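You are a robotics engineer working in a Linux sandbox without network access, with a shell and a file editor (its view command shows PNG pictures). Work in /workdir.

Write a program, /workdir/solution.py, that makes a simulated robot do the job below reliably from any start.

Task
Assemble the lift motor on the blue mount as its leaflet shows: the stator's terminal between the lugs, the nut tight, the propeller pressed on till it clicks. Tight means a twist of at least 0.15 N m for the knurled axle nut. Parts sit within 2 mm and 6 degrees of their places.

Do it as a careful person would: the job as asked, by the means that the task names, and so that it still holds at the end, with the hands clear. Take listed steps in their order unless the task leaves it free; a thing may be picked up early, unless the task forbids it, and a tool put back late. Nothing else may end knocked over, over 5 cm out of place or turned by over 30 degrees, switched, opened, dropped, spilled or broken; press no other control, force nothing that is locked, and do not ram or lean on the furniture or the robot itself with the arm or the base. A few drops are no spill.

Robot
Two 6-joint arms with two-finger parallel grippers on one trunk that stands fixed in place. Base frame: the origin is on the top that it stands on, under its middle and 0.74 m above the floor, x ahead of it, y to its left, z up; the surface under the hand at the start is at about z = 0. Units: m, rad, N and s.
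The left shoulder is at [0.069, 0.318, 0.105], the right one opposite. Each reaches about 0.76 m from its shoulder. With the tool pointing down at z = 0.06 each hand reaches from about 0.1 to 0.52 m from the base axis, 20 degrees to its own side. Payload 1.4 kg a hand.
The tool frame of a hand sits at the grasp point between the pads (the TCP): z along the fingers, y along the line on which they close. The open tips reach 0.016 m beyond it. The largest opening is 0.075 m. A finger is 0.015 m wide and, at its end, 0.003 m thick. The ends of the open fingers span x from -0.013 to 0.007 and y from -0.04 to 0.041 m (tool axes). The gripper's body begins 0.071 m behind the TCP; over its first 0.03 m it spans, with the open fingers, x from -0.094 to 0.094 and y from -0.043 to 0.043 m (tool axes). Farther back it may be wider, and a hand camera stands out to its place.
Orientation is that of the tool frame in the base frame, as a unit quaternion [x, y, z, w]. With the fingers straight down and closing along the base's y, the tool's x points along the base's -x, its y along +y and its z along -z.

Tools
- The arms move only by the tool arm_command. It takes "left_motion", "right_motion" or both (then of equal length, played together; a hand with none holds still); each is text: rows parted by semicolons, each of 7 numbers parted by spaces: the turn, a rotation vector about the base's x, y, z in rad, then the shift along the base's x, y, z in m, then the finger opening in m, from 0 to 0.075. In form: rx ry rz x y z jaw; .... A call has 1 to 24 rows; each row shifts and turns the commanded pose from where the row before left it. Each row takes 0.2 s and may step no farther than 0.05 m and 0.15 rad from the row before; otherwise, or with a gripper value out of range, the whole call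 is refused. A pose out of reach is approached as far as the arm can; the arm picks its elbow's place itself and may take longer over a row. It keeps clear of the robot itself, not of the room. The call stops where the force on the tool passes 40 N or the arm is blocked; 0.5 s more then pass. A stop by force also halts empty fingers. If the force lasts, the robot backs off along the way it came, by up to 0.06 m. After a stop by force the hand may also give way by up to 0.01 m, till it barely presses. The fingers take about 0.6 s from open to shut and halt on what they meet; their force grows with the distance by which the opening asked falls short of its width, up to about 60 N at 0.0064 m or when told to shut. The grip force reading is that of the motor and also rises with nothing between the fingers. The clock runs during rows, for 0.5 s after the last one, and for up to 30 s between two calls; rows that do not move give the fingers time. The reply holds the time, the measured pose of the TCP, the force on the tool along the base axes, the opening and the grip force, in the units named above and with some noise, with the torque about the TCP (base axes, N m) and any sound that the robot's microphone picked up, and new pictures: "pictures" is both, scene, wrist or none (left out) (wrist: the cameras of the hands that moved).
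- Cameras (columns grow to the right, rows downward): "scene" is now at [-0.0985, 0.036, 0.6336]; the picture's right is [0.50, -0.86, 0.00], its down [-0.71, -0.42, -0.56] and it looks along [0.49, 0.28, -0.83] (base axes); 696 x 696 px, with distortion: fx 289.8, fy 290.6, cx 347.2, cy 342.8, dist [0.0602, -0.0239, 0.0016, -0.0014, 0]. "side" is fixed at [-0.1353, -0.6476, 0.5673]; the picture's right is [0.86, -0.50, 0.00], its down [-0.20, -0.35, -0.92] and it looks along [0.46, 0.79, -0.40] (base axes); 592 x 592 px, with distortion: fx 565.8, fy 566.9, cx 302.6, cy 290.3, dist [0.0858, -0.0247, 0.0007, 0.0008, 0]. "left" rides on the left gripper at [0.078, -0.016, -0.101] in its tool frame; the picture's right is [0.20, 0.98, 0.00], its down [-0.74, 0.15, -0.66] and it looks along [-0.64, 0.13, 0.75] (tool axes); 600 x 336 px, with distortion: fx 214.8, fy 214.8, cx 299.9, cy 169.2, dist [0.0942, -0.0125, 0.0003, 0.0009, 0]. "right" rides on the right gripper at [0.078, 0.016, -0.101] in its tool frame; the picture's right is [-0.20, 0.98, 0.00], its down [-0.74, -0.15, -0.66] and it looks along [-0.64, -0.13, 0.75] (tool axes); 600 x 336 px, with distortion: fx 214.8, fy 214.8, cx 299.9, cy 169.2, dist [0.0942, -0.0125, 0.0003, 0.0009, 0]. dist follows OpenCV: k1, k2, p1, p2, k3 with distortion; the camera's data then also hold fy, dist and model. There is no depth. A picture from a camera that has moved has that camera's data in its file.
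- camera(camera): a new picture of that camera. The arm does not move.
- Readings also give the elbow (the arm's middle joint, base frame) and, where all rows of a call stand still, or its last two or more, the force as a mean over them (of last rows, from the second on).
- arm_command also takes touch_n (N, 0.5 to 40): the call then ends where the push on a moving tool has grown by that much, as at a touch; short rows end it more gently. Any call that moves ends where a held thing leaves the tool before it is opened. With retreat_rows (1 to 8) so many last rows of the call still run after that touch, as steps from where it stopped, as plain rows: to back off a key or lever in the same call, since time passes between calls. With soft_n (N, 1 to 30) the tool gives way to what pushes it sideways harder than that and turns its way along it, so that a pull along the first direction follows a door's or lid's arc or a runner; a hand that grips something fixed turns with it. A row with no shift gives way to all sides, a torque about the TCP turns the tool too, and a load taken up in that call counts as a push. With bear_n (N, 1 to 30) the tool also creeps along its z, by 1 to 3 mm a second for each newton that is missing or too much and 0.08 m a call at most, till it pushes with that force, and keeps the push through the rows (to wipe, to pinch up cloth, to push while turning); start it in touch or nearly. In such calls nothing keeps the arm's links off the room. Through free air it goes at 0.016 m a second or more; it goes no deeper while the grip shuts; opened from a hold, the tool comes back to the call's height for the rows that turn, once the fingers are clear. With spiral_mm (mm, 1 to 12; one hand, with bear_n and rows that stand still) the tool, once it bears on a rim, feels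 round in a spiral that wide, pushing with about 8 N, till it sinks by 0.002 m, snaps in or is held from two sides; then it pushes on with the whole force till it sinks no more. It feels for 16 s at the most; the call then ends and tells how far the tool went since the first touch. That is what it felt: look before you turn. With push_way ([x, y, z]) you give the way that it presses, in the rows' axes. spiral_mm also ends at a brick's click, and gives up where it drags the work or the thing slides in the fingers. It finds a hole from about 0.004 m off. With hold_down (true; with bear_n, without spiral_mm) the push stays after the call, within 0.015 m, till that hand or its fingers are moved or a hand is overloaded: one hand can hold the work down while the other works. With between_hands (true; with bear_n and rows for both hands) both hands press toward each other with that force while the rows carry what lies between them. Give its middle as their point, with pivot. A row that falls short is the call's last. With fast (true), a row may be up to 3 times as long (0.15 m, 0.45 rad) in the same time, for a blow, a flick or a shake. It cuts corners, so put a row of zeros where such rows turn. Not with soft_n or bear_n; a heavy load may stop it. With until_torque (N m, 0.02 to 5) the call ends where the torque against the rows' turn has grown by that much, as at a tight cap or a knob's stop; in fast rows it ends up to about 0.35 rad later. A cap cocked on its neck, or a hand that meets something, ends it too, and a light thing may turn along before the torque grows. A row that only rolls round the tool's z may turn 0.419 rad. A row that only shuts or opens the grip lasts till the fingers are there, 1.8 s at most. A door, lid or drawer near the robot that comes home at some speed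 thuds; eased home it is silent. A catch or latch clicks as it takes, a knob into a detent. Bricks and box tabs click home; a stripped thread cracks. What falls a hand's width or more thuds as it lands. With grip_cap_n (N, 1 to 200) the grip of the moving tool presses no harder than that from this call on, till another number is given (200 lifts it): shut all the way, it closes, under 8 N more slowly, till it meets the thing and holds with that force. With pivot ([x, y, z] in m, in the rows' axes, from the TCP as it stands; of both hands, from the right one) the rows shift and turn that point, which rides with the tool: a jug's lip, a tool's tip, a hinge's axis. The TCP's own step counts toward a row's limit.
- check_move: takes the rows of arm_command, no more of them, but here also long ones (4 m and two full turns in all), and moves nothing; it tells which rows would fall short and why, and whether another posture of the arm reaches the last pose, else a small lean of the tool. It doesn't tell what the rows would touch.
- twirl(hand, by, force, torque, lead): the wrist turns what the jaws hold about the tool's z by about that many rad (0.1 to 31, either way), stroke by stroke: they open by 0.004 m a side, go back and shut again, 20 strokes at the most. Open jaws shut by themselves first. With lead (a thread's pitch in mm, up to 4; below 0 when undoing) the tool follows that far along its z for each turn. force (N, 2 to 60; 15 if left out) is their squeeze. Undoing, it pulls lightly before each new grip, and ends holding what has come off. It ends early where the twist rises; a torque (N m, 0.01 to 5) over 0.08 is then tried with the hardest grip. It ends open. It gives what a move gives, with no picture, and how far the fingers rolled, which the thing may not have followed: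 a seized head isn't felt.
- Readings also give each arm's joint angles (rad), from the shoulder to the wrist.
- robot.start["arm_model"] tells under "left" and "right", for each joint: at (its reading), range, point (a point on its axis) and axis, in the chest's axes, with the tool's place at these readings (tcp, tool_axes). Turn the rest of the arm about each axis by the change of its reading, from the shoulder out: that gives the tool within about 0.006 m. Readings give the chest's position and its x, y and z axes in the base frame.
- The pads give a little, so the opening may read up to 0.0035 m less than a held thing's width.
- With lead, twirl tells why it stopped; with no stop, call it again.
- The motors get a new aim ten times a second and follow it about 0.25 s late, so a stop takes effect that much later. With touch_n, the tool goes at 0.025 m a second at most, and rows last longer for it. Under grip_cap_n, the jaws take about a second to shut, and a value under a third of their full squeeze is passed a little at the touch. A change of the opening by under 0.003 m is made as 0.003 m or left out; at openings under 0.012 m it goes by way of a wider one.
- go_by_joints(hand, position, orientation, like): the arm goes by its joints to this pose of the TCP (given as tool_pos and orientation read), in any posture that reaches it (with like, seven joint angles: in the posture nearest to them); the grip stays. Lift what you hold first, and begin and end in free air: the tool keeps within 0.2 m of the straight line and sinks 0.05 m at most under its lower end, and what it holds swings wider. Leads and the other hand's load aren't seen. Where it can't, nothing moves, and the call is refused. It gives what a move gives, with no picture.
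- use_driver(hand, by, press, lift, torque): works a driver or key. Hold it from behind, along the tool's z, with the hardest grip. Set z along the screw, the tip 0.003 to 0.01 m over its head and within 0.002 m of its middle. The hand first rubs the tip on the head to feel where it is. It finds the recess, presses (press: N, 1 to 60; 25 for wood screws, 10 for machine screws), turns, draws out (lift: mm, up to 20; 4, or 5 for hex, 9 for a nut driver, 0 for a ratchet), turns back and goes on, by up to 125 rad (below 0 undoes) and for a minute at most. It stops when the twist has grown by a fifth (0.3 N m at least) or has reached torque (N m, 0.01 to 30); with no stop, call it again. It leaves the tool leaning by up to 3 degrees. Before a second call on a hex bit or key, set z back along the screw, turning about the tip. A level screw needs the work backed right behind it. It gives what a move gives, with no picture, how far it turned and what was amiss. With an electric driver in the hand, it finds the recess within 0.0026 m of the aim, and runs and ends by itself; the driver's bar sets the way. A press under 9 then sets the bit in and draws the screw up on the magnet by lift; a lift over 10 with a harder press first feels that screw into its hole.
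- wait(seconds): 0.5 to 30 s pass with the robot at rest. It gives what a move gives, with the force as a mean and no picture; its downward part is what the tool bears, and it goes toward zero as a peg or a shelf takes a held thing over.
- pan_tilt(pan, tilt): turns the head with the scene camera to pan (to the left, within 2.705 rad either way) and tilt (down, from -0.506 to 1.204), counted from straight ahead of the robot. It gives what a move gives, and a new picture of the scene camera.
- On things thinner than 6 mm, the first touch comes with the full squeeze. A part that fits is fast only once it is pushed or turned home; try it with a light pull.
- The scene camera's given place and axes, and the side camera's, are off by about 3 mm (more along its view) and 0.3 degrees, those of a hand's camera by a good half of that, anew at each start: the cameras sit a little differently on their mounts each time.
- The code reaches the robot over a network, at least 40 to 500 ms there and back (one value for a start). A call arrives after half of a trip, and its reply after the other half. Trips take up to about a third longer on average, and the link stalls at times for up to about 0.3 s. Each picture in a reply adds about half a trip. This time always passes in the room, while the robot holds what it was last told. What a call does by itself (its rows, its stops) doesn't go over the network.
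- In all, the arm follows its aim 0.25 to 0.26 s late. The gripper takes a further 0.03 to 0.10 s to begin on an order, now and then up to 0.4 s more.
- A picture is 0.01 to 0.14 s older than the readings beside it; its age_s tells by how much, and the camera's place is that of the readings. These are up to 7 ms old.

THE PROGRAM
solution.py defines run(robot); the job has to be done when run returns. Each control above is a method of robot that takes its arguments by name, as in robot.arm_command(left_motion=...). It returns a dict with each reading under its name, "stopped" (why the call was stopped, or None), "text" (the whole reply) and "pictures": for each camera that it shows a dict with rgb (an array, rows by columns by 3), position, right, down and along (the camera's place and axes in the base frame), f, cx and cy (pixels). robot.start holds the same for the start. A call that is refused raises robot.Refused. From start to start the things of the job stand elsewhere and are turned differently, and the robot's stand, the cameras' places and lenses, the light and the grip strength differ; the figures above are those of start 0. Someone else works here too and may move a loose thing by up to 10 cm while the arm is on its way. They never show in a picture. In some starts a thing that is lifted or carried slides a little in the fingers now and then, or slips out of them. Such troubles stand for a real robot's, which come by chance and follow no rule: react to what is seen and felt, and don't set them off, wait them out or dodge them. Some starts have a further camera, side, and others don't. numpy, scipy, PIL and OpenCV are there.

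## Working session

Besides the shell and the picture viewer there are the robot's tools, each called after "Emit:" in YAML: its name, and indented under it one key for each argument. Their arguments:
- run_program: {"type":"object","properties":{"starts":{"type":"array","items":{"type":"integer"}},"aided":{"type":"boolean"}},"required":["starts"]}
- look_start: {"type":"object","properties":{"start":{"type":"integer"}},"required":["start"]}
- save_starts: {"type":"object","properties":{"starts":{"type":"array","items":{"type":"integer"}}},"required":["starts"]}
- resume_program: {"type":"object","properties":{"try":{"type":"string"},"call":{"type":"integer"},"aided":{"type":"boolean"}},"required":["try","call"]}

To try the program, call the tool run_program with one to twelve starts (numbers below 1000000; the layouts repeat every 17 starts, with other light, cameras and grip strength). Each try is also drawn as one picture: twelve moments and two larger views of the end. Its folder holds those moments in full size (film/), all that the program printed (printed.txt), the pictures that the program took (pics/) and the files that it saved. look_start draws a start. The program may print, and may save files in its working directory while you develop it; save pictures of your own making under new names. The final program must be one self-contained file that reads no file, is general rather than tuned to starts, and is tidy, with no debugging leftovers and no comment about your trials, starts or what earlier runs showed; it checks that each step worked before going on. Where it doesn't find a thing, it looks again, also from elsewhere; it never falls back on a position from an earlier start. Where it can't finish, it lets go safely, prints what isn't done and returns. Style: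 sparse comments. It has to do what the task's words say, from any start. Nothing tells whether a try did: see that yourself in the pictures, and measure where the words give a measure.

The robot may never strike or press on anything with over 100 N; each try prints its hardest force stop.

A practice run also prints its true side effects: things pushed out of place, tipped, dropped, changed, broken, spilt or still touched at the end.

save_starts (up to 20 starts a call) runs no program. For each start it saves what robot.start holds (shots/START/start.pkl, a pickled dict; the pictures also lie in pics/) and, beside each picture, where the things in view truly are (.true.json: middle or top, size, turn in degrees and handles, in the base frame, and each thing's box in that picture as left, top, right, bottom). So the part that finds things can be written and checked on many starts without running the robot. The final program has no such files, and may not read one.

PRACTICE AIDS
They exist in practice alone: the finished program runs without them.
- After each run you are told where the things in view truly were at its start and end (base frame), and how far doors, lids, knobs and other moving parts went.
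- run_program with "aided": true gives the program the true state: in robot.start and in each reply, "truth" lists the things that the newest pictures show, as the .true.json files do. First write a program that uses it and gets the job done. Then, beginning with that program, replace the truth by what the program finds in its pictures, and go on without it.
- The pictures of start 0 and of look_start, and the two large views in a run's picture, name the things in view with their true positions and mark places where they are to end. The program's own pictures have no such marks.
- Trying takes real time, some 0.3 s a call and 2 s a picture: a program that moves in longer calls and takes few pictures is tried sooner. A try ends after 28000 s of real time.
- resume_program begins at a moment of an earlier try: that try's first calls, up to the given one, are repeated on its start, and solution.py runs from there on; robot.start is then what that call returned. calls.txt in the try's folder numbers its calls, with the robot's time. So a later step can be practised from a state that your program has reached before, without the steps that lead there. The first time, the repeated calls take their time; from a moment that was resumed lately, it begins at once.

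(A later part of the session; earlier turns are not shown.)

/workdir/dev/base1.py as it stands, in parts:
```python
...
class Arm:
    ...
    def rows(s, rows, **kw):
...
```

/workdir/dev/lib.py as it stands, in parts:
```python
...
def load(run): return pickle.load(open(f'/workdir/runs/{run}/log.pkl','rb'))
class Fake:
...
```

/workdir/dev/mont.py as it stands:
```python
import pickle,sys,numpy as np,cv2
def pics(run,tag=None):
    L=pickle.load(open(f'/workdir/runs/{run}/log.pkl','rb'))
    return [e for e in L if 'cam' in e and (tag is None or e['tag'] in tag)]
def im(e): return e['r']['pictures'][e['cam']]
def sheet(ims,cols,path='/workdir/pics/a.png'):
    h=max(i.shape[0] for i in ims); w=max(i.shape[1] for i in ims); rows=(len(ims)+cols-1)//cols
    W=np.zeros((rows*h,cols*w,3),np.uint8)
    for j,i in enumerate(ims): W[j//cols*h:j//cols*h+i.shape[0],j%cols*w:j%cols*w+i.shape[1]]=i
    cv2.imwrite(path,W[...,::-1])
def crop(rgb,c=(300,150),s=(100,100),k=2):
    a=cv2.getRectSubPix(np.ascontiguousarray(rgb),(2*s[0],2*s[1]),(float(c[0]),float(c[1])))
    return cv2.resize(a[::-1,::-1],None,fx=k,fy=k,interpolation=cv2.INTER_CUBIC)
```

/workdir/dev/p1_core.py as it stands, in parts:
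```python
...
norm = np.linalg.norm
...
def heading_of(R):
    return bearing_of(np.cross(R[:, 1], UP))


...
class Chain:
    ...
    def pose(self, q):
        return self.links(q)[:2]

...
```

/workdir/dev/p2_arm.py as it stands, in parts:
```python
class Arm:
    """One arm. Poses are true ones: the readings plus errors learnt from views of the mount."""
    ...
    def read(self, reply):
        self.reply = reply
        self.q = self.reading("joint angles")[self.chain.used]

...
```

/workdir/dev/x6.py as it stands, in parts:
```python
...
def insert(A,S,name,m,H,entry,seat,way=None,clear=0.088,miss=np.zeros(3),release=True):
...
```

View /workdir/runs/031_start94/film.png

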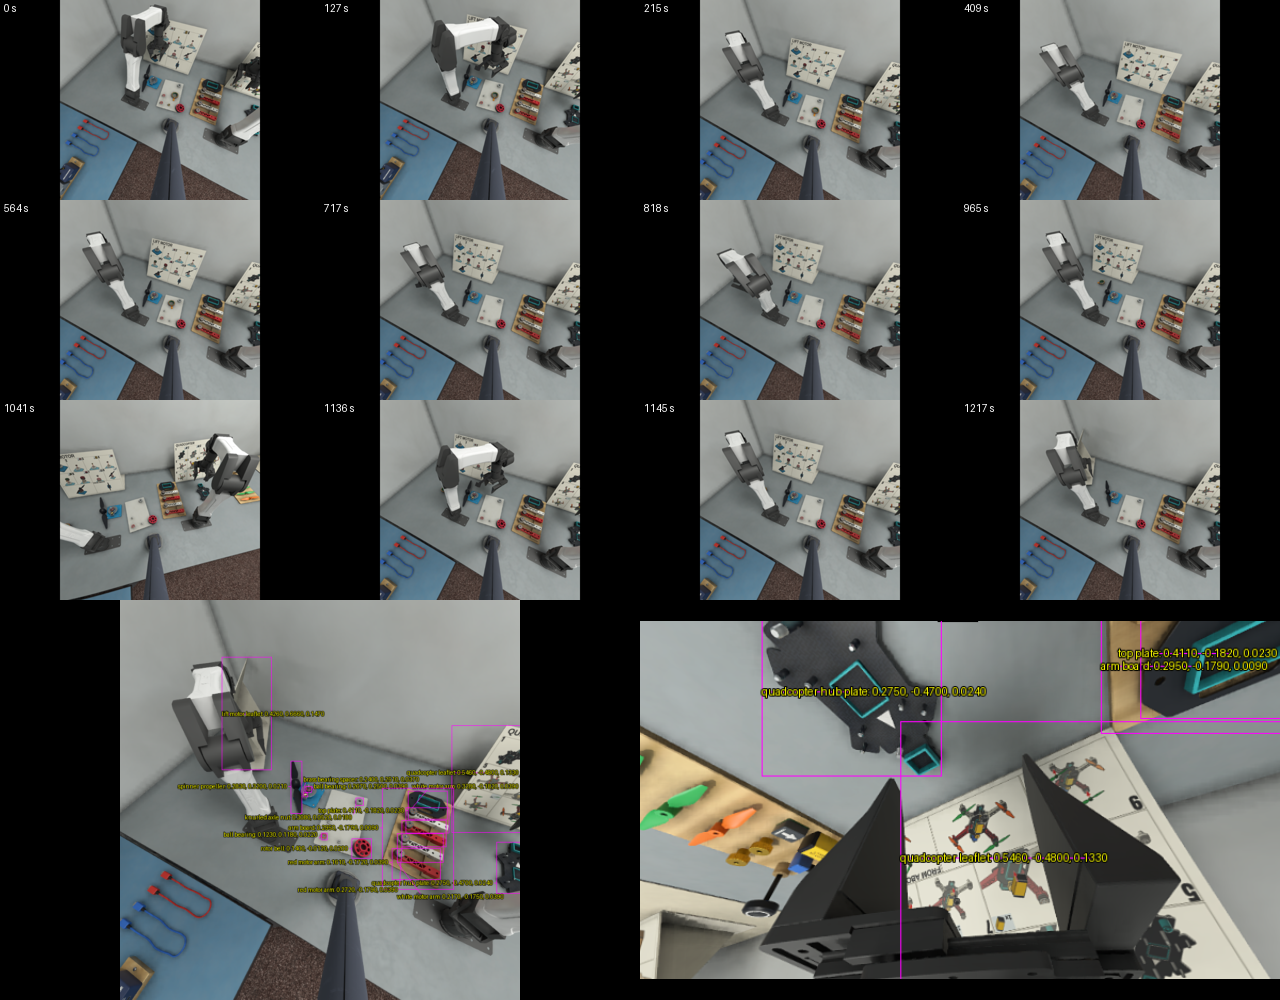

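```bash
cd /workdir; awk '$1>=163 && $1!="!"' runs/031_start94/notes.txt | cut -c1-150 | head -90; for a in "85 50 64" "101 52 75"; do set -- $a; echo == $1; awk -v a=$2 -v b=$3 '$1>=a && $1<=b && $1!="!" && $2!="held"' runs/031_start$1/notes.txt | cut -c1-150; done
```

```text
163 inspect 0.587 0.231 [447.9 -98.9 25.6] None T(240 251 z27-46 t90 y46.0)
163 inspect 0.558 0.154 [412.5 -97.6 25.1] None T(240 251 z27-46 t90 y46.0)
163 inspect 0.515 0.115 [241.2 -91.3 24.1] None T(240 251 z27-46 t90 y46.0)
163 MISHAP it isn't in sight
163 == spacer 2
166 axle 0.000 [0.0 0.0 52.0] None T(240 251 z27-46 t90 y46.0)
166 axle 0.000 [0.0 0.0 60.0] None T(240 251 z27-46 t90 y46.0)
166 axle 0.050 [0.0 -0.0 70.4] None T(240 251 z27-46 t90 y46.0)
168 axle 0.000 [0.0 0.0 52.0] None T(240 251 z27-46 t90 y46.0)
168 axle 0.000 [0.0 0.0 60.0] None T(240 251 z27-46 t90 y46.0)
168 axle 0.000 [0.0 0.0 70.0] None T(240 251 z27-46 t90 y46.0)
170 axle 0.000 [0.0 0.0 52.0] None T(240 251 z27-46 t90 y46.0)
170 axle 0.000 [0.0 0.0 60.0] None T(240 251 z27-46 t90 y46.0)
170 axle 0.050 [0.0 -0.0 69.5] None T(240 251 z27-46 t90 y46.0)
172 axle 0.000 [0.0 0.0 52.0] None T(240 251 z27-46 t90 y46.0)
172 axle 0.000 [0.0 0.0 60.0] None T(240 251 z27-46 t90 y46.0)
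172 axle 0.105 [-0.0 0.0 68.6] None T(240 251 z27-46 t90 y46.0)
180 lies 0.584 [233.9 252.6 32.0] 100.861 164.869 T(240 251 z27-46 t90 y46.0)
186 lies 0.158 [457.1 246.9 22.0] 90.000 67.448 T(240 251 z27-46 t90 y46.0)
212 lies 0.710 [180.0 50.0 12.0] 97.448 100.000 T(240 251 z27-46 t90 y46.0)
213 overturn left 20.149 [180.1 49.7 18.1] -0.270 -0.220 [155.6 550.5 15.1] -1.320 0.660
216 again 0.719 [-0.9 0.5 -0.3]
218 reach [2.3 2.2 22.1] T(240 251 z27-46 t90 y46.0) [180.0 50.0 12.0]
220 grip 0.011
225 carried 0.011 T(240 251 z27-46 t90 y46.0)
226 down [11.6 0.4 19.1] [-4.4 -2.1 18.9]
236 lies 0.718 [181.6 540.5 6.0] 97.448 80.000 T(240 251 z27-46 t90 y46.0)
242 lies 0.715 [181.6 539.9 6.0] 104.854 87.620 T(240 251 z27-46 t90 y46.0)
243 overturn left 8.380 [181.4 535.5 10.1] 0.430 0.660 [341.6 463.6 16.9] 1.300 -0.440
246 again 0.683 [-1.0 0.2 0.5]
248 reach [-1.3 -5.6 9.0] T(240 251 z27-46 t90 y46.0) [181.6 539.9 6.0]
250 grip 0.011
255 carried 0.011 T(240 251 z27-46 t90 y46.0)
256 down [-5.1 2.8 43.0] [-6.6 8.4 30.1]
266 lies 0.716 [332.9 458.3 6.0] 97.364 94.980 T(240 251 z27-46 t90 y46.0)
267 overturn left 12.198 [333.2 454.3 10.6] 1.140 0.550 [237.5 90.7 16.9] 1.290 -0.440
270 again 0.696 [-1.1 0.6 1.3]
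272 reach [-1.9 -4.2 9.3] T(240 251 z27-46 t90 y46.0) [332.9 458.3 6.0]
274 grip 0.011
279 carried 0.011 T(240 251 z27-46 t90 y46.0)
280 down [-16.7 -0.0 30.7] [2.6 1.3 4.1]
290 lies 0.612 [224.9 88.0 14.0] 104.854 112.380 T(240 251 z27-46 t90 y46.0)
296 lies 0.522 [448.0 -108.0 16.0] 90.000 94.897 T(240 251 z27-46 t90 y46.0)
302 lies 0.502 [449.3 -107.0 16.0] 90.000 94.897 T(240 251 z27-46 t90 y46.0)
302 MISHAP it isn't in sight
302 == spacer 3
312 lies 0.380 [256.0 124.0 22.0] 90.000 -14.897 T(240 251 z27-46 t90 y46.0)
318 lies 0.617 [224.0 88.0 14.0] 110.640 110.543 T(240 251 z27-46 t90 y46.0)
346 lies 0.505 [450.7 -117.1 18.0] 90.000 154.897 T(240 251 z27-46 t90 y46.0)
352 lies 0.491 [450.0 -121.4 12.0] 90.000 145.103 T(240 251 z27-46 t90 y46.0)
352 MISHAP it isn't in sight
352 == spacer 4
362 lies 0.399 [256.0 125.4 26.0] 90.000 -7.448 T(240 251 z27-46 t90 y46.0)
368 lies 0.662 [226.0 88.0 12.0] 103.390 112.232 T(240 251 z27-46 t90 y46.0)
369 overturn left 21.571 [226.1 87.7 18.1] -0.280 -0.220 [155.6 550.5 15.1] -1.320 0.660
372 again 0.759 [-0.8 -0.6 -0.0]
374 reach [0.2 6.0 21.1] T(240 251 z27-46 t90 y46.0) [226.0 88.0 12.0]
376 grip 0.011
381 carried 0.011 T(240 251 z27-46 t90 y46.0)
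382 down [14.4 1.4 19.1] [-4.4 -2.7 18.7]
392 lies 0.716 [187.8 538.1 4.0] 104.854 87.620 T(240 251 z27-46 t90 y46.0)
398 lies 0.720 [187.8 536.1 8.0] 104.854 87.620 T(240 251 z27-46 t90 y46.0)
399 overturn left 8.326 [187.7 531.6 12.1] 0.460 0.660 [165.6 533.8 16.9] -1.290 -0.440
402 again 0.687 [-1.2 -0.6 -1.1]
404 reach [-2.0 -5.8 9.5] T(240 251 z27-46 t90 y46.0) [187.8 536.1 8.0]
406 grip 0.011
411 carried 0.011 T(240 251 z27-46 t90 y46.0)
412 down [-16.4 -2.3 26.9] [1.2 -1.5 2.8]
422 lies 0.666 [146.3 535.0 10.0] 110.640 -110.543 T(240 251 z27-46 t90 y46.0)
423 overturn left 7.308 [147.1 537.2 15.6] -0.010 -0.550 [298.6 462.9 15.1] -1.310 0.660
426 again 0.748 [1.5 -0.3 -0.1]
428 reach [-1.8 -10.2 24.2] T(240 251 z27-46 t90 y46.0) [146.3 535.0 10.0]
430 grip 0.006
430 MISHAP the fingers didn't close on it
430 == spacer 5
441 lies 0.032 [388.0 600.9 32.0] 0.000 0.000 T(240 251 z27-46 t90 y46.0)
447 lies 0.010 [327.3 572.0 32.0] 0.000 0.000 T(240 251 z27-46 t90 y46.0)
453 lies 0.732 [133.3 527.2 6.0] 90.000 67.448 T(240 251 z27-46 t90 y46.0)
459 lies 0.659 [133.3 527.2 8.0] 123.711 -27.055 T(240 251 z27-46 t90 y46.0)
460 overturn left 3.079 [133.1 527.3 14.1] 1.410 -0.220 [346.8 431.6 15.1] 1.310 0.660
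463 again 0.723 [0.6 -0.4 -0.2]
465 reach [-1.3 -0.4 9.6] T(240 251 z27-46 t90 y46.0) [133.3 527.2 8.0]
467 grip 0.011
472 carried 0.011 T(240 251 z27-46 t90 y46.0)
473 down [-4.9 4.9 23.5] [-1.9 -3.2 26.0]
483 lies 0.697 [344.3 439.6 2.0] 116.115 -171.723 T(240 251 z27-46 t90 y46.0)
484 overturn left 26.284 [346.0 439.8 7.9] -0.310 -0.440 [159.6 534.7 15.1] -1.320 0.660
486 MISHAP something held up the left arm
486 == spacer 6
496 lies 0.568 [343.3 439.7 8.0] 120.822 -89.959 T(240 251 z27-46 t90 y46.0)
== 85
54  foot 160 [1.4 1.5 86.0] [6.2 -6.6] T(317 351 z88-98 t0 y158.0)
55  foot 161 [1.4 1.5 86.0] [5.7 -7.8] T(317 351 z88-98 t0 y158.0)
57  foot 161 [-1.0 3.4 86.5] [10.6 -17.3] T(315 353 z88-98 t1 y158.0)
58  enter [-3.9 3.5 0.2] [0.4 -0.5 1.9]
59  enter [-3.5 3.6 -0.6] [-2.1 0.4 6.5]
60  enter [-3.1 3.7 -0.4] [-1.0 -0.8 8.3]
61  foot 145 [-3.1 3.2 70.3] [94.8 -0.2] T(314 353 z71-83 t5 y158.0)
64  foot 155 [-0.5 0.9 78.5] [-0.1 -4.8] T(315 350 z81-91 t0 y159.0)
== 101
53 measure 0.962 [158.0 191.0 26.0] [-0.1 0.4] None T(161 189 z18-28 t0 y85.0)
53  miss [0.1 0.1 1.5]
54 grip 0.013
60  foot 135 [-2.7 0.6 86.8] [5.3 -2.6] T(263 400 z89-99 t1 y114.0)
61  foot 134 [-2.9 0.6 86.9] [4.9 -2.9] T(263 400 z89-100 t1 y114.0)
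63  foot 134 [-3.9 3.0 87.0] [10.2 -13.9] T(262 402 z89-100 t1 y114.0)
65  foot 133 [-2.5 3.6 87.0] [3.3 -18.7] T(263 403 z89-100 t1 y114.0)
66  enter [-3.9 1.9 1.3] [1.5 0.3 2.8]
67  enter [-4.3 1.7 -0.0] [-1.9 0.5 7.9]
68  enter [-3.8 1.9 -0.3] [-1.8 -0.5 10.3]
69  foot 127 [-4.2 2.8 70.6] [104.6 32.0] T(262 402 z72-84 t7 y114.0)
72  foot 128 [-2.1 0.6 76.1] [-2.4 -4.6] T(263 399 z79-90 t0 y115.0)
74  foot 128 [0.4 0.3 75.2] [-10.8 -1.8] T(265 399 z79-89 t0 y115.0)
75  enter [-0.8 -1.1 -3.2] [-1.8 -0.5 0.2]
```

```bash
cd /workdir; awk '$1>=179 && $1<=275 && $1!="!" && $2!="held"' runs/031_start90/notes.txt | cut -c1-150;  awk '$1>=215 && $1<=245 && $1!="!" && $2!="held"' runs/031_start89/notes.txt | cut -c1-150
```

```text
179 axle 0.710 [0.1 0.0 62.6] None T(266 300 z36-65 t0 y133.0)
179 axle 0.758 [0.1 0.0 62.9] None T(266 300 z36-65 t0 y133.0)
179 axle 0.088 [-0.0 -0.0 79.2] None T(266 300 z36-65 t0 y133.0)
179 == nut 0
182 inspect 0.736 0.790 [303.9 59.6 30.7] None T(301 56 z8-27 t0 y-24.0)
186 tri 3 [303.6 59.8 31.8]
186 plan left 0.168 0.030 -0.400 0.000
189 measure -0.053 [308.2 51.8 31.8] [0.0 0.0] None T(262 121 z8-27 t0 y-14.0)
189 MISHAP it isn't where it was
189 == nut 1
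193 inspect 0.515 0.337 [267.2 125.9 27.3] None T(262 121 z8-27 t0 y-14.0)
197 tri 3 [265.3 125.2 30.8]
197 plan left 0.340 0.030 -0.600 -0.400
200 measure 0.733 [264.9 123.9 30.7] [0.3 0.5] None T(262 121 z8-27 t0 y-14.0)
200  miss [2.7 -1.5 -0.4]
202 measure 0.610 [265.7 124.5 30.7] [0.1 0.3] None T(262 121 z8-27 t0 y-14.0)
202  miss [0.3 0.4 0.1]
204 measure 0.756 [266.0 124.6 30.7] [0.7 0.0] None T(262 121 z8-27 t0 y-14.0)
204  miss [1.5 -0.1 0.7]
205 grip 0.023
210  foot 89 [0.6 1.4 85.4] [-0.9 -10.4] T(268 301 z84-103 t0 y45.0)
211  foot 88 [0.6 1.3 85.3] [1.9 -12.4] T(268 301 z84-103 t0 y45.0)
213  foot 83 [1.8 2.3 84.6] [-3.4 -14.7] T(269 302 z84-103 t0 y45.0)
214  enter [-1.4 0.8 -1.8] [-0.6 -1.1 0.7]
215  enter [-2.0 0.5 -1.8] [-3.6 -1.2 4.5]
216  enter [-1.6 0.4 -2.1] [-2.8 -1.3 8.9]
217  enter [-2.0 0.4 -2.1] [-1.2 -2.4 9.7]
218  foot 90 [-1.8 0.3 68.2] [130.0 -14.4] T(267 300 z67-86 t0 y46.0)
221  foot 89 [-0.7 1.2 76.4] [2.9 -9.0] T(268 301 z73-94 t3 y45.0)
223  foot 86 [0.4 0.1 75.6] [-3.7 -1.3] T(269 300 z72-94 t3 y45.0)
224  enter [-1.1 0.4 -0.8] [-2.7 -1.7 2.6]
225  enter [-1.2 0.8 -1.0] [-2.9 -2.0 6.8]
226  enter [-1.8 0.8 -1.2] [-2.2 -0.6 9.1]
227  foot 90 [-2.1 0.4 69.5] [61.5 -3.6] T(267 300 z67-86 t0 y45.0)
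229  foot 86 [-0.9 -0.4 73.4] [-6.2 3.2] T(268 299 z71-91 t1 y45.0)
231  foot 89 [-0.5 -0.2 73.6] [-9.4 4.8] T(268 299 z71-91 t2 y45.0)
233  foot 87 [0.6 -0.1 73.5] [-13.7 4.9] T(269 299 z71-91 t2 y45.0)
234  enter [-0.3 0.6 -0.5] [-1.6 -0.3 2.9]
235  enter [-0.4 0.6 -0.8] [-1.6 -0.8 6.0]
236  enter [-0.5 0.6 -0.5] [-1.6 -0.3 8.9]
237  foot 86 [-1.0 0.2 69.6] [44.0 1.3] T(267 300 z66-87 t3 y45.0)
239  foot 82 [0.9 1.1 74.1] [-9.1 2.6] T(269 301 z72-91 t0 y44.0)
241  foot 80 [0.0 -0.2 73.6] [-7.8 14.5] T(268 300 z72-91 t0 y44.0)
242  enter [-1.3 0.6 -1.4] [-2.8 -1.4 2.0]
243  enter [-1.3 0.8 -1.3] [-3.3 -2.4 5.6]
244  enter [-1.8 0.6 -1.4] [-3.2 -2.0 6.8]
245  foot 75 [-1.9 0.3 69.0] [50.6 10.3] T(267 300 z67-86 t0 y45.0)
247  foot 87 [-1.1 -0.1 73.4] [-1.8 15.0] T(268 300 z70-90 t1 y44.0)
249  foot 81 [0.4 0.5 73.0] [-12.6 17.6] T(269 300 z70-90 t2 y44.0)
250  enter [-1.0 0.3 -0.6] [-3.0 -0.4 3.2]
251  enter [-0.6 0.3 -0.5] [-2.4 -1.0 6.8]
252  enter [-0.8 0.3 -0.6] [-2.5 -1.1 8.3]
253  foot 84 [-1.5 0.1 70.0] [42.8 15.8] T(267 300 z66-87 t3 y44.0)
255  foot 82 [1.1 -0.0 72.0] [-12.7 18.3] T(269 300 z70-89 t0 y44.0)
257  foot 74 [1.2 0.0 76.2] [-32.8 18.6] T(269 300 z74-94 t1 y44.0)
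258  enter [-1.2 -0.1 -1.4] [-3.1 -1.9 3.1]
259  enter [-1.0 -0.1 -1.3] [-3.1 -0.6 6.5]
260  enter [-1.5 -0.0 -1.4] [-3.0 -2.1 7.2]
261  foot 84 [-1.7 -0.3 69.5] [39.0 13.7] T(267 300 z67-86 t0 y45.0)
262 MISHAP it doesn't go onto the axle
262 == nut 2
267  enter [-6.3 -175.5 1.3] [-1.4 1.0 4.7]
268  enter [-6.3 -175.5 1.5] [-1.7 1.6 7.5]
269  enter [-6.3 -175.5 1.6] [-1.9 1.3 8.6]
215 axle 0.800 [0.1 -0.0 63.9] None T(367 49 z36-65 t0 y48.0)
215 axle 0.767 [0.1 -0.1 64.0] None T(367 49 z36-65 t0 y48.0)
215 axle 0.062 [-0.0 0.0 84.1] None T(367 49 z36-65 t0 y48.0)
215 == nut 0
220 inspect 0.743 0.420 [427.4 -159.2 25.4] None T(420 -164 z8-27 t0 y6.0)
224 tri 3 [429.8 -159.7 21.9]
224 plan right 1.238 0.250 -0.400 0.000
227 measure -0.132 [449.2 -149.8 21.9] [-0.2 -0.1] None T(343 -107 z8-27 t0 y10.0)
227 MISHAP it isn't where it was
227 == nut 1
234 inspect 0.706 0.378 [350.9 -103.6 25.3] None T(343 -107 z8-27 t0 y10.0)
238 tri 3 [352.9 -102.9 22.6]
238 plan right 1.324 0.250 -0.600 0.200
241 measure 0.593 [354.5 -101.1 22.6] [-0.6 0.8] None T(343 -107 z8-27 t0 y10.0)
241  miss [1.1 2.6 0.5]
243 measure 0.677 [355.0 -100.5 22.6] [-0.7 0.9] None T(343 -107 z8-27 t0 y10.0)
243  miss [0.6 0.3 -2.0]
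245 measure 0.691 [355.1 -100.6 22.6] [-0.9 0.7] None T(343 -107 z8-27 t0 y10.0)
245  miss [0.3 0.8 -0.4]
```

```bash
cd /workdir; cat > /tmp/k3.py <<'E'
import sys,glob; sys.path.insert(0,'/workdir/dev')
from lib import *
# which things that are not parts moved, and between which calls
for d in sorted(sum([glob.glob('/workdir/runs/'+p+'*/log.pkl') for p in sys.argv[1:]],[])):
    run=d.split('/')[-2]; L=load(run); last={}; out=[]
    for i,e in enumerate(L):
        for t in e['r'].get('truth',[]) or []:
            n=t['name']
            if not any(k in n for k in ('leaflet','board','top plate','hub plate')): continue
            c=np.array(t['centre'])
            if n in last and norm(c-last[n][1])>0.0025: out.append(f"{n}@{last[n][0]}-{i} {((c-last[n][1])*1000).round()}"); last[n]=(i,c)
            elif n in last: last[n]=(i,last[n][1])
            else: last[n]=(i,c)
    if out: print(run,'; '.join(out[:14]))
E
python /tmp/k3.py 031 027
cat > /tmp/k4.py <<'E'
import glob,re,sys,numpy as np
part=sys.argv[1]
for f in sorted(sum([glob.glob('/workdir/runs/'+p+'*/notes.txt') for p in sys.argv[2:]],[])):
    cur=None; rows=[]; prev=None; ent=False; top=None
    txt=open(f).read(); m=re.search(r'mount [\d.]+ \[(.*?)\]',txt)
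    ax=None
    for l in txt.splitlines():
        w=l.split()
        if len(w)<3: continue
        if w[1]=='==':
            cur=w[2]
        if w[1]=='axle' and ax is None:
            t=re.search(r'T\((\S+) (\S+)',l); ax=np.array([float(t[1]),float(t[2])]) if t else None
        if cur!=part: continue
        if w[1]=='held': top=float(re.search(r'\[(.*?)\]',l)[1].split()[2])
        if w[1]=='enter': ent=True
        if w[1]=='foot':
            e=np.array(re.search(r'\[(.*?)\]',l)[1].split(),float); t=re.search(r'T\((\S+) (\S+) z(-?\d+)-(\d+) t(\d+)',l)
            if not t or ax is None: continue
            H={'spacer':10,'nut':19,'bearing':7}[part]; tz=(int(t[3])+int(t[4]))/2-H/2; xy=np.array([float(t[1]),float(t[2])])-ax
            if ent and prev is not None: rows.append('[top%4.1f dz%+4.1f (%+d%+d)>(%+d%+d) z%.1f est%.1f]'%(prev[2],prev[0],*prev[1],*xy,tz,e[2])); ent=False
            prev=(tz-e[2],xy,top)
    print(f.split('/')[-2][4:],' '.join(rows))
E
python /tmp/k4.py spacer 027 031; python /tmp/k4.py nut 027 031
```

```text
027_start60 lift motor leaflet@115-132 [ 13. -25.   2.]; lift motor leaflet@133-134 [17.  0. 10.]; lift motor leaflet@135-136 [-10.  -1.  -6.]; lift motor leaflet@137-205 [-11. -85.  -6.]
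031_start94 lift motor leaflet@106-114 [10. -7.  0.]; top plate@156-157 [-1. -5.  0.]; lift motor leaflet@144-157 [   0. -110.    0.]; arm board@156-157 [-1. -4.  0.]; quadcopter leaflet@156-157 [ 0. -3.  0.]; lift motor leaflet@303-307 [  0. 101.   0.]; lift motor leaflet@333-340 [   0. -110.    0.]; top plate@339-340 [ 0. -7.  0.]; quadcopter leaflet@339-340 [ 0. -7.  0.]; arm board@339-340 [-1. -5.  0.]; lift motor leaflet@353-354 [  0. 273.   0.]; lift motor leaflet@527-528 [20.  2. 12.]; lift motor leaflet@529-530 [-5.  1. -3.]; lift motor leaflet@531-532 [-15.   0.  -9.]
start55 [top 8.3 dz-1.5 (-2+4)>(-3+4) z69.5 est70.7] [top 9.7 dz-0.5 (+0+0)>(+0+0) z62.5 est62.5]
start56 [top 6.8 dz+1.3 (-2+4)>(-3+2) z70.0 est68.2] [top 5.6 dz+0.5 (+1+0)>(+0+0) z62.5 est62.5]
start57 [top 8.7 dz-1.6 (-2+4)>(-2+3) z69.5 est70.6] [top10.1 dz-0.4 (-1+0)>(+0+0) z63.5 est63.2]
start58 [top 7.5 dz+1.6 (-1+3)>(-2+4) z71.5 est69.8] [top 7.7 dz+2.2 (+0+1)>(+0+0) z63.5 est61.4]
start59 [top 7.6 dz-0.2 (-4+2)>(-4+2) z69.5 est69.8] [top 8.0 dz-0.4 (-1+0)>(+0+0) z62.0 est61.8]
start60 [top 6.2 dz+0.7 (-1+4)>(-2+4) z72.0 est71.0] [top 7.6 dz+2.3 (-1+0)>(-2+0) z69.5 est66.9] [top 5.2 dz-0.2 (+1+0)>(+0+0) z62.5 est62.2]
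start61 [top 6.2 dz-0.2 (-3+3)>(-3+2) z71.0 est71.8] [top 9.1 dz+1.3 (-2-2)>(-2-2) z69.5 est68.1] [top 7.3 dz+0.0 (-1+0)>(+0+0) z63.5 est63.5]
start62 [top 8.0 dz+2.7 (-3+3)>(-4+3) z72.5 est69.3] [top 7.8 dz+2.7 (-2+0)>(-3-1) z70.0 est67.1] [top 5.5 dz+0.5 (+1-1)>(+0+0) z63.0 est62.7]
start63 [top 5.8 dz-1.0 (-3+3)>(-3+3) z71.0 est72.0] [top 8.8 dz+1.3 (-2-1)>(+0+0) z57.0 est55.1]
start64 [top 8.3 dz+1.7 (-4+0)>(-4-1) z69.5 est67.6] [top 6.5 dz+0.0 (+1+0)>(+0+0) z62.5 est62.1]
start65 [top 7.5 dz+0.7 (-5+1)>(-5+1) z71.5 est70.8] [top 9.1 dz+2.1 (-2-2)>(-3-2) z69.5 est67.0] [top 6.0 dz-0.2 (+0+0)>(+0+0) z63.0 est62.9]
start66 [top 8.0 dz-0.3 (-3+2)>(-3+1) z69.5 est69.8] [top 8.4 dz-0.3 (-1+0)>(+0+0) z60.5 est60.5]
start101 [top 6.5 dz+2.5 (-4+3)>(-5+2) z73.0 est70.6] [top 7.6 dz+3.8 (-2-1)>(-3-2) z69.5 est66.1] [top 4.2 dz+0.2 (+1+1)>(+0+0) z61.5 est61.5]
start85 [top 6.9 dz+1.5 (-2+3)>(-3+3) z72.0 est70.3] [top 7.7 dz+2.6 (-1+0)>(+0+0) z65.5 est62.6]
start86 [top 6.9 dz-0.8 (-4+2)>(-4+2) z69.5 est70.5] [top 8.2 dz+0.2 (+0+1)>(+0+0) z59.0 est58.9]
start87 [top 7.8 dz+1.7 (-2+3)>(-4+3) z71.0 est69.2] [top 7.5 dz+1.3 (+0+0)>(+0+0) z65.0 est63.4]
start88 [top 6.6 dz-0.8 (-3+2)>(-3+1) z69.5 est70.3] [top 7.6 dz+0.1 (+0+0)>(+0+0) z63.0 est63.1]
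start89 [top 7.8 dz+0.7 (-4+0)>(-5-1) z71.0 est70.1] [top 8.5 dz+1.8 (-1-2)>(-1-2) z69.5 est68.0] [top 6.6 dz-0.1 (-1+0)>(+0+0) z59.5 est59.5]
start90 [top 6.8 dz+1.3 (-1+4)>(-2+4) z72.5 est70.8] [top 8.0 dz+2.6 (-1-1)>(-2-1) z69.5 est66.8] [top 5.4 dz+0.1 (+1+0)>(+0+0) z59.5 est59.5]
start91 [top 8.8 dz-1.4 (-3+3)>(-3+2) z69.5 est70.1] [top 9.5 dz+0.0 (+0+1)>(+0+0) z63.5 est63.5]
start92 [top 8.1 dz+2.0 (-1+4)>(-2+4) z71.5 est69.1] [top 7.7 dz+1.8 (-1+1)>(-2+1) z69.5 est67.5] [top 5.8 dz+0.1 (+1+1)>(+0+0) z63.5 est63.4]
start94 [top 6.0 dz+1.8 (+0+4)>(-1+4) z73.5 est71.3] [top 7.7 dz+3.7 (-1+0)>(-2+0) z69.5 est65.9]
start96 [top 6.9 dz+1.9 (-3+3)>(-4+3) z73.0 est70.9] [top 8.2 dz+3.0 (-1+0)>(-2-1) z70.0 est66.1] [top 4.9 dz-0.1 (+1+1)>(+0+0) z63.5 est63.5]
start98 [top 9.6 dz+0.6 (-3+2)>(-4+1) z69.5 est68.7] [top 8.8 dz-0.2 (+0+0)>(+0+0) z60.0 est59.8]
start55 [top 8.1 dz+0.1 (-3+2)>(-3+2) z69.5 est69.2] [top 7.8 dz-0.1 (+0+0)>(+0+0) z67.0 est67.3]
start56 [top 6.4 dz+1.3 (-2+3)>(-3+3) z70.0 est69.1] [top 6.0 dz+0.8 (+0+0)>(+0+0) z68.0 est67.2]
start57 [top 8.5 dz-1.5 (-2+2)>(-3+2) z69.5 est70.8] [top10.1 dz-0.6 (-1+0)>(+0+0) z67.0 est67.2]
start58 [top 5.2 dz+1.2 (-1+3)>(-2+3) z69.5 est68.4] [top 4.2 dz+0.5 (+1+0)>(+0+0) z67.0 est67.0]
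start59 [top 6.4 dz+0.4 (-3+0)>(-4+0) z69.5 est69.1] [top 5.9 dz+0.2 (-1+0)>(+0+0) z67.0 est67.0]
start60 [top 6.5 dz+1.7 (-1+4)>(-2+5) z70.0 est68.5] [top 5.5 dz+1.0 (+0+0)>(+0+0) z67.0 est67.1]
start61 [top 7.3 dz-1.1 (-3+2)>(-3+2) z69.5 est70.5] [top 8.5 dz-0.7 (+0+0)>(+0+0) z67.0 est67.4]
start62 [top 5.8 dz+1.8 (-2+2)>(-4+2) z70.0 est67.8] [top 4.2 dz+0.4 (+1+0)>(+0+0) z67.0 est66.8]
start63 [top 7.7 dz+0.2 (-4+1)>(-5+0) z70.0 est69.6] [top 7.8 dz+0.2 (-1-1)>(+0+0) z68.0 est67.9]
start64 [top 5.9 dz+2.5 (-4+0)>(-4-1) z70.0 est66.9] [top 3.3 dz+0.3 (+0+0)>(+0+0) z67.0 est66.9]
start65 [top 7.9 dz-0.1 (-3+1)>(-3+1) z69.5 est69.6] [top 8.0 dz-0.1 (+0-1)>(+0+0) z68.0 est68.4]
start66 [top 8.4 dz-0.8 (-3+1)>(-3+1) z69.5 est69.8] [top 8.8 dz-0.1 (-1+0)>(+0+0) z67.0 est67.1]
start101 [top 6.6 dz+1.4 (-4+2)>(-5+2) z70.0 est68.3] [top 5.4 dz+0.7 (+1+0)>(+0+0) z67.0 est66.6]
start85 [top 6.0 dz+0.7 (-1+3)>(-2+3) z69.5 est68.8] [top 5.3 dz+0.0 (+1+0)>(+0+0) z67.0 est66.9]
start86 [top 8.2 dz+0.7 (-5+1)>(-5+0) z70.0 est68.7] [top 7.2 dz+0.3 (+0+0)>(+0+0) z67.0 est67.0]
start87 [top 6.9 dz+1.3 (-2+3)>(-3+3) z70.0 est68.3] [top 5.8 dz+0.5 (+0-1)>(+0+0) z67.0 est66.9]
start88 [top 7.2 dz+0.6 (-4+2)>(-4+1) z70.0 est68.6] [top 6.1 dz+0.0 (+0+0)>(+0+0) z67.0 est67.1]
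start89 [top 7.6 dz+1.6 (-5+0)>(-6+0) z69.5 est68.0] [top 5.8 dz+0.0 (-1+0)>(-2-2) z69.5 est69.4] [top 5.6 dz+0.4 (-1-1)>(+0+0) z67.0 est66.8]
start90 [top 6.3 dz-0.6 (+2+2)>(+0+0) z67.0 est68.2] [top 5.1 dz-2.1 (+2+0)>(+0+0) z67.0 est69.5] [top 5.2 dz-2.0 (+2-1)>(+0+0) z67.0 est69.6] [top 5.2 dz-1.6 (+1+0)>(+0+0) z67.0 est69.0] [top 4.7 dz-2.5 (+2+0)>(+0+0) z67.0 est70.0] [top 5.3 dz-1.7 (+2+0)>(+0+0) z67.0 est69.5] [top 5.3 dz-2.5 (+0+0)>(+0+0) z87.5 est86.5] [top 6.7 dz+0.5 (+0+3)>(-2+3) z70.0 est69.3] [top 6.5 dz+1.2 (+1+0)>(+0+0) z67.0 est66.4]
start91 [top 6.6 dz+1.3 (-4+1)>(-4+0) z69.5 est68.3] [top 5.2 dz+0.0 (+0-1)>(+0+0) z67.0 est67.2]
start92 [top 5.6 dz+1.6 (-2+4)>(-4+4) z69.5 est68.4] [top 4.6 dz+0.6 (+1+1)>(+0+0) z67.0 est66.6]
start94 
start96 [top 5.1 dz+0.8 (-1+4)>(-2+4) z69.5 est68.8] [top 4.4 dz-0.1 (+1+0)>(+0+0) z67.0 est66.8]
start98 [top 7.7 dz+0.9 (-3+2)>(-4+1) z69.5 est68.5] [top 6.7 dz-0.1 (-1+0)>(+0+0) z67.0 est67.1]
```

```bash
cd /workdir; awk '$1>=112 && $1<=208 && $1!="!" && $2!="held" && $2!="foot" && $2!="enter"' runs/027_start60/notes.txt | cut -c1-150; cat > /tmp/k5.py <<'E'
import sys,glob; sys.path.insert(0,'/workdir/dev')
from lib import *
run,a,b=sys.argv[1],int(sys.argv[2]),int(sys.argv[3]); L=load(run); arms={s:Arm(Fake(L[0]['r']),s) for s in ('left','right')}
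for i,e in enumerate(L):
    r=e['r']
    if 'left_joint angles' in r:
        for A in arms.values(): A.read(r)
    if a<=i<=b:
        T=[(np.array(t['centre'])*1000).round() for t in r.get('truth',[]) or [] if 'lift motor leaflet' in t['name']]
        s=''
        for A in arms.values():
            p,R=A.pose(); s+=f"{A.side[0]} {(p*1000).round()} h{heading_of(R):.2f} p{np.arccos(-R[2,2]):.2f} "
        print(i,e.get('cam') or '',s,T)
E
python /tmp/k5.py 027_start60 113 140; python /tmp/k5.py 031_start94 100 118;  python /tmp/k5.py 031_start94 150 160; python - <<'E'
import pickle
L=pickle.load(open('/workdir/runs/027_start60/log.pkl','rb'))
print([t for t in L[0]['r']['truth'] if 'leaflet' in t['name']])
E
```

```text
114 axle 0.974 [-0.0 -0.2 58.5] None T(267 250 z52-59 t0 y154.0)
114 axle 0.900 [-0.1 -0.2 58.8] None T(267 250 z52-59 t0 y154.0)
114 axle 0.119 [-0.0 0.0 75.2] None T(267 250 z52-59 t0 y154.0)
114 == stator 0
117 inspect 0.671 0.887 [216.3 56.4 32.9] [-992.1 -125.6 -0.1] T(210 52 z8-30 t0 y-83.0)
117 plan left 0.257 0.030 0.603 -0.306
120 measure 0.868 [216.9 57.2 33.4] [-1.5 3.5] [-990.3 -138.7 -1.0] T(210 52 z8-30 t0 y-83.0)
120  miss [1.9 0.3 1.9]
122 measure 0.755 [216.7 57.3 33.0] [-4.0 5.5] [-990.1 -140.4 -3.2] T(210 52 z8-30 t0 y-83.0)
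122  miss [0.5 0.5 -1.3]
123 grip 0.049
126 MISHAP it slipped out of the fingers
126 == stator 1
137 lies 0.235 [477.3 389.3 12.0] 101.414 180.000 T(213 51 z8-30 t0 y-78.0)
143 lies 0.624 [220.7 54.7 20.0] 0.000 0.000 T(213 51 z8-30 t0 y-78.0)
149 lies 0.621 [221.4 55.4 20.0] 0.000 0.000 T(213 51 z8-30 t0 y-78.0)
151 inspect 0.690 0.934 [221.1 56.4 33.5] [-976.3 -216.3 -0.6] T(213 51 z8-30 t0 y-78.0)
151 plan left 0.611 0.030 0.681 -0.306
154 measure 0.774 [219.3 55.7 33.7] [-1.5 3.3] [-976.9 -213.8 -0.7] T(213 51 z8-30 t0 y-78.0)
154  miss [-2.3 -0.2 1.4]
156 measure 0.745 [217.8 54.7 33.4] [-2.4 4.5] [-977.7 -210.1 -1.4] T(213 51 z8-30 t0 y-78.0)
156  miss [-1.2 -0.7 0.5]
157 grip 0.049
174 axle 0.991 [-0.0 -0.3 53.2] [-1000.0 0.2 0.5] T(260 250 z30-52 t0 y-90.0)
174 axle 0.991 [-0.1 -0.3 53.4] [-1000.0 0.0 0.8] T(260 250 z30-52 t0 y-90.0)
174 axle 0.123 [0.0 -0.0 76.2] [-954.2 299.3 0.2] T(260 250 z30-52 t0 y-90.0)
174 == bell 0
177 inspect 0.900 1.000 [141.0 -13.3 32.2] None T(141 -12 z0-40 t12 y-82.0)
177 plan left 0.120 0.030 0.000 0.000
180 measure 0.958 [138.1 -11.1 37.0] [35.0 -189.0] None T(141 -12 z0-40 t12 y-82.0)
180  miss [-0.8 0.5 6.2]
182 measure 0.917 [137.6 -10.5 37.7] [35.6 -193.3] None T(141 -12 z0-40 t12 y-82.0)
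182  miss [0.9 -1.0 1.3]
183 grip 0.057
199  lower [0.8 -0.5 35.7] [2.2 -1.7 -0.1]
203 axle 0.559 [0.1 -0.1 62.9] None T(267 250 z36-65 t0 y-19.0)
203 axle 0.302 [-0.0 -0.1 67.1] None T(267 250 z36-65 t0 y-19.0)
203 axle 0.088 [-0.0 0.0 79.9] None T(267 250 z36-65 t0 y-19.0)
203 == nut 0
206 inspect 0.666 0.600 [308.5 53.9 28.1] None T(309 52 z8-27 t0 y97.0)
113  l [268. 245. 108.] h-0.18 p0.08 r [ 310. -394.  149.] h-0.35 p0.08  [array([544., 234., 133.])]
114 left l [268. 245. 108.] h-0.18 p0.08 r [ 310. -394.  149.] h-0.35 p0.08  [array([544., 234., 133.])]
115 scene l [268. 245. 108.] h-0.18 p0.08 r [ 310. -394.  149.] h-0.35 p0.08  [array([544., 234., 133.])]
116  l [201.  67. 114.] h-1.16 p0.09 r [ 310. -394.  149.] h-0.35 p0.08  []
117 left l [201.  67. 114.] h-1.16 p0.09 r [ 310. -394.  149.] h-0.35 p0.08  []
118  l [211.  39. 116.] h-0.38 p0.08 r [ 310. -394.  149.] h-0.35 p0.08  []
119  l [210.  40.  59.] h-0.37 p0.08 r [ 310. -394.  150.] h-0.35 p0.08  []
120 left l [210.  40.  59.] h-0.37 p0.08 r [ 310. -394.  150.] h-0.35 p0.08  []
121  l [211.  40.  37.] h-0.37 p0.08 r [ 310. -394.  150.] h-0.35 p0.08  []
122 left l [211.  40.  37.] h-0.37 p0.08 r [ 310. -394.  150.] h-0.35 p0.08  []
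123  l [211.  40.  36.] h-0.37 p0.08 r [ 310. -394.  150.] h-0.35 p0.08  []
124 left l [211.  40.  36.] h-0.37 p0.08 r [ 310. -394.  150.] h-0.35 p0.08  []
125  l [212.  40.  56.] h-0.36 p0.09 r [ 310. -394.  150.] h-0.35 p0.08  []
126  l [212.  41.  58.] h-0.36 p0.08 r [ 310. -394.  150.] h-0.35 p0.08  []
127  l [212.  41.  59.] h-0.37 p0.08 r [ 310. -394.  150.] h-0.35 p0.08  []
128  l [211.  41.  59.] h-0.36 p0.08 r [ 310. -394.  150.] h-0.35 p0.08  []
129  l [212.  40. 116.] h-0.37 p0.09 r [ 310. -394.  150.] h-0.35 p0.08  []
130  l [208. 531. 149.] h0.98 p0.13 r [ 310. -394.  150.] h-0.35 p0.08  []
131 scene l [208. 531. 149.] h0.98 p0.13 r [ 310. -394.  150.] h-0.35 p0.08  []
132  l [462. 367. 121.] h0.19 p0.09 r [ 310. -394.  150.] h-0.35 p0.08  [array([557., 209., 135.])]
133 left l [462. 367. 121.] h0.19 p0.09 r [ 310. -394.  150.] h-0.35 p0.08  [array([557., 209., 135.])]
134  l [481. 320. 132.] h0.90 p0.12 r [ 310. -394.  150.] h-0.35 p0.08  [array([574., 209., 145.])]
135 left l [481. 320. 132.] h0.90 p0.12 r [ 310. -394.  150.] h-0.35 p0.08  [array([574., 209., 145.])]
136  l [461. 424. 125.] h-0.51 p0.09 r [ 310. -394.  150.] h-0.35 p0.08  [array([564., 208., 139.])]
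137 left l [461. 424. 125.] h-0.51 p0.09 r [ 310. -394.  150.] h-0.35 p0.08  [array([564., 208., 139.])]
138  l [183.  68. 115.] h-1.44 p0.10 r [ 310. -394.  150.] h-0.35 p0.08  []
139 left l [183.  68. 115.] h-1.44 p0.10 r [ 310. -394.  150.] h-0.35 p0.08  []
140  l [153.  51. 116.] h-0.64 p0.10 r [ 310. -394.  150.] h-0.35 p0.08  []
100  l [338. 327. 146.] h0.13 p0.14 r [ 309. -394.  150.] h-0.35 p0.08  [array([544., 234., 133.])]
101 left l [338. 327. 146.] h0.13 p0.14 r [ 309. -394.  150.] h-0.35 p0.08  [array([544., 234., 133.])]
102  l [269. 114. 149.] h-0.66 p0.14 r [ 309. -394.  150.] h-0.35 p0.08  [array([544., 234., 133.])]
103 left l [269. 114. 149.] h-0.66 p0.14 r [ 309. -394.  150.] h-0.35 p0.08  [array([544., 234., 133.])]
104  l [220. 539. 151.] h0.97 p0.15 r [ 309. -394.  150.] h-0.35 p0.08  []
105  l [220. 539. 151.] h0.97 p0.15 r [224. -88. 149.] h0.90 p0.08  [array([544., 234., 133.])]
106 right l [220. 539. 151.] h0.97 p0.15 r [224. -88. 149.] h0.90 p0.08  [array([544., 234., 133.])]
107  l [220. 539. 151.] h0.97 p0.15 r [ 314. -396.  149.] h-0.35 p0.08  []
108  l [173.  43. 112.] h-1.30 p0.10 r [ 314. -396.  149.] h-0.35 p0.08  []
109 left l [173.  43. 112.] h-1.30 p0.10 r [ 314. -396.  149.] h-0.35 p0.08  []
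110  l [216. 537. 144.] h0.98 p0.12 r [ 315. -396.  149.] h-0.35 p0.08  []
111  l [216. 537. 144.] h0.98 p0.12 r [ 322. -246.  147.] h0.20 p0.07  []
112 right l [216. 537. 144.] h0.98 p0.12 r [ 322. -246.  147.] h0.20 p0.07  []
113  l [216. 537. 144.] h0.98 p0.12 r [ 313. -394.  150.] h-0.35 p0.08  []
114  l [445. -52. 112.] h-0.14 p0.46 r [ 314. -395.  151.] h-0.35 p0.08  [array([554., 227., 133.])]
115  l [ 402. -119.  111.] h-0.23 p0.49 r [ 314. -395.  151.] h-0.35 p0.09  []
116 left l [ 402. -119.  111.] h-0.23 p0.49 r [ 314. -395.  151.] h-0.35 p0.09  []
117  l [405. -93. 122.] h-0.19 p0.51 r [ 314. -395.  151.] h-0.35 p0.09  []
118 left l [405. -93. 122.] h-0.19 p0.51 r [ 314. -395.  151.] h-0.35 p0.09  []
150 left l [164.  39. 115.] h-0.90 p0.09 r [ 315. -392.  146.] h-0.37 p0.07  []
151  l [157.   6. 115.] h0.29 p0.05 r [ 314. -392.  146.] h-0.37 p0.06  []
152 left l [157.   6. 115.] h0.29 p0.05 r [ 314. -392.  146.] h-0.37 p0.06  []
153  l [222. 535. 149.] h0.98 p0.14 r [ 314. -392.  146.] h-0.37 p0.06  []
154  l [222. 536. 150.] h0.98 p0.14 r [ 325. -245.  148.] h0.20 p0.07  []
155 right l [222. 536. 150.] h0.98 p0.14 r [ 325. -245.  148.] h0.20 p0.07  []
156  l [222. 536. 150.] h0.98 p0.14 r [ 314. -393.  150.] h-0.36 p0.08  []
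157  l [447. -55. 109.] h-1.33 p0.51 r [ 314. -393.  150.] h-0.36 p0.08  [array([554., 117., 133.])]
158  l [432. -90. 108.] h-1.43 p0.53 r [ 314. -393.  150.] h-0.36 p0.08  [array([554., 117., 133.])]
159 left l [432. -90. 108.] h-1.43 p0.53 r [ 314. -393.  150.] h-0.36 p0.08  [array([554., 117., 133.])]
160  l [405. -94. 110.] h-0.20 p0.49 r [ 314. -393.  151.] h-0.36 p0.08  [array([554., 117., 133.])]
[{'name': 'lift motor leaflet', 'centre': [0.544, 0.234, 0.133], 'size': [0.42, 0.193, 0.265], 'yaw': -90.0, 'tilt': 0, 'foot_top_z': [0.0, 0.265]}, {'name': 'quadcopter leaflet', 'centre': [0.546, -0.47, 0.133], 'size': [0.42, 0.193, 0.265], 'yaw': -90.0, 'tilt': 0, 'foot_top_z': [0.0, 0.265]}]
```

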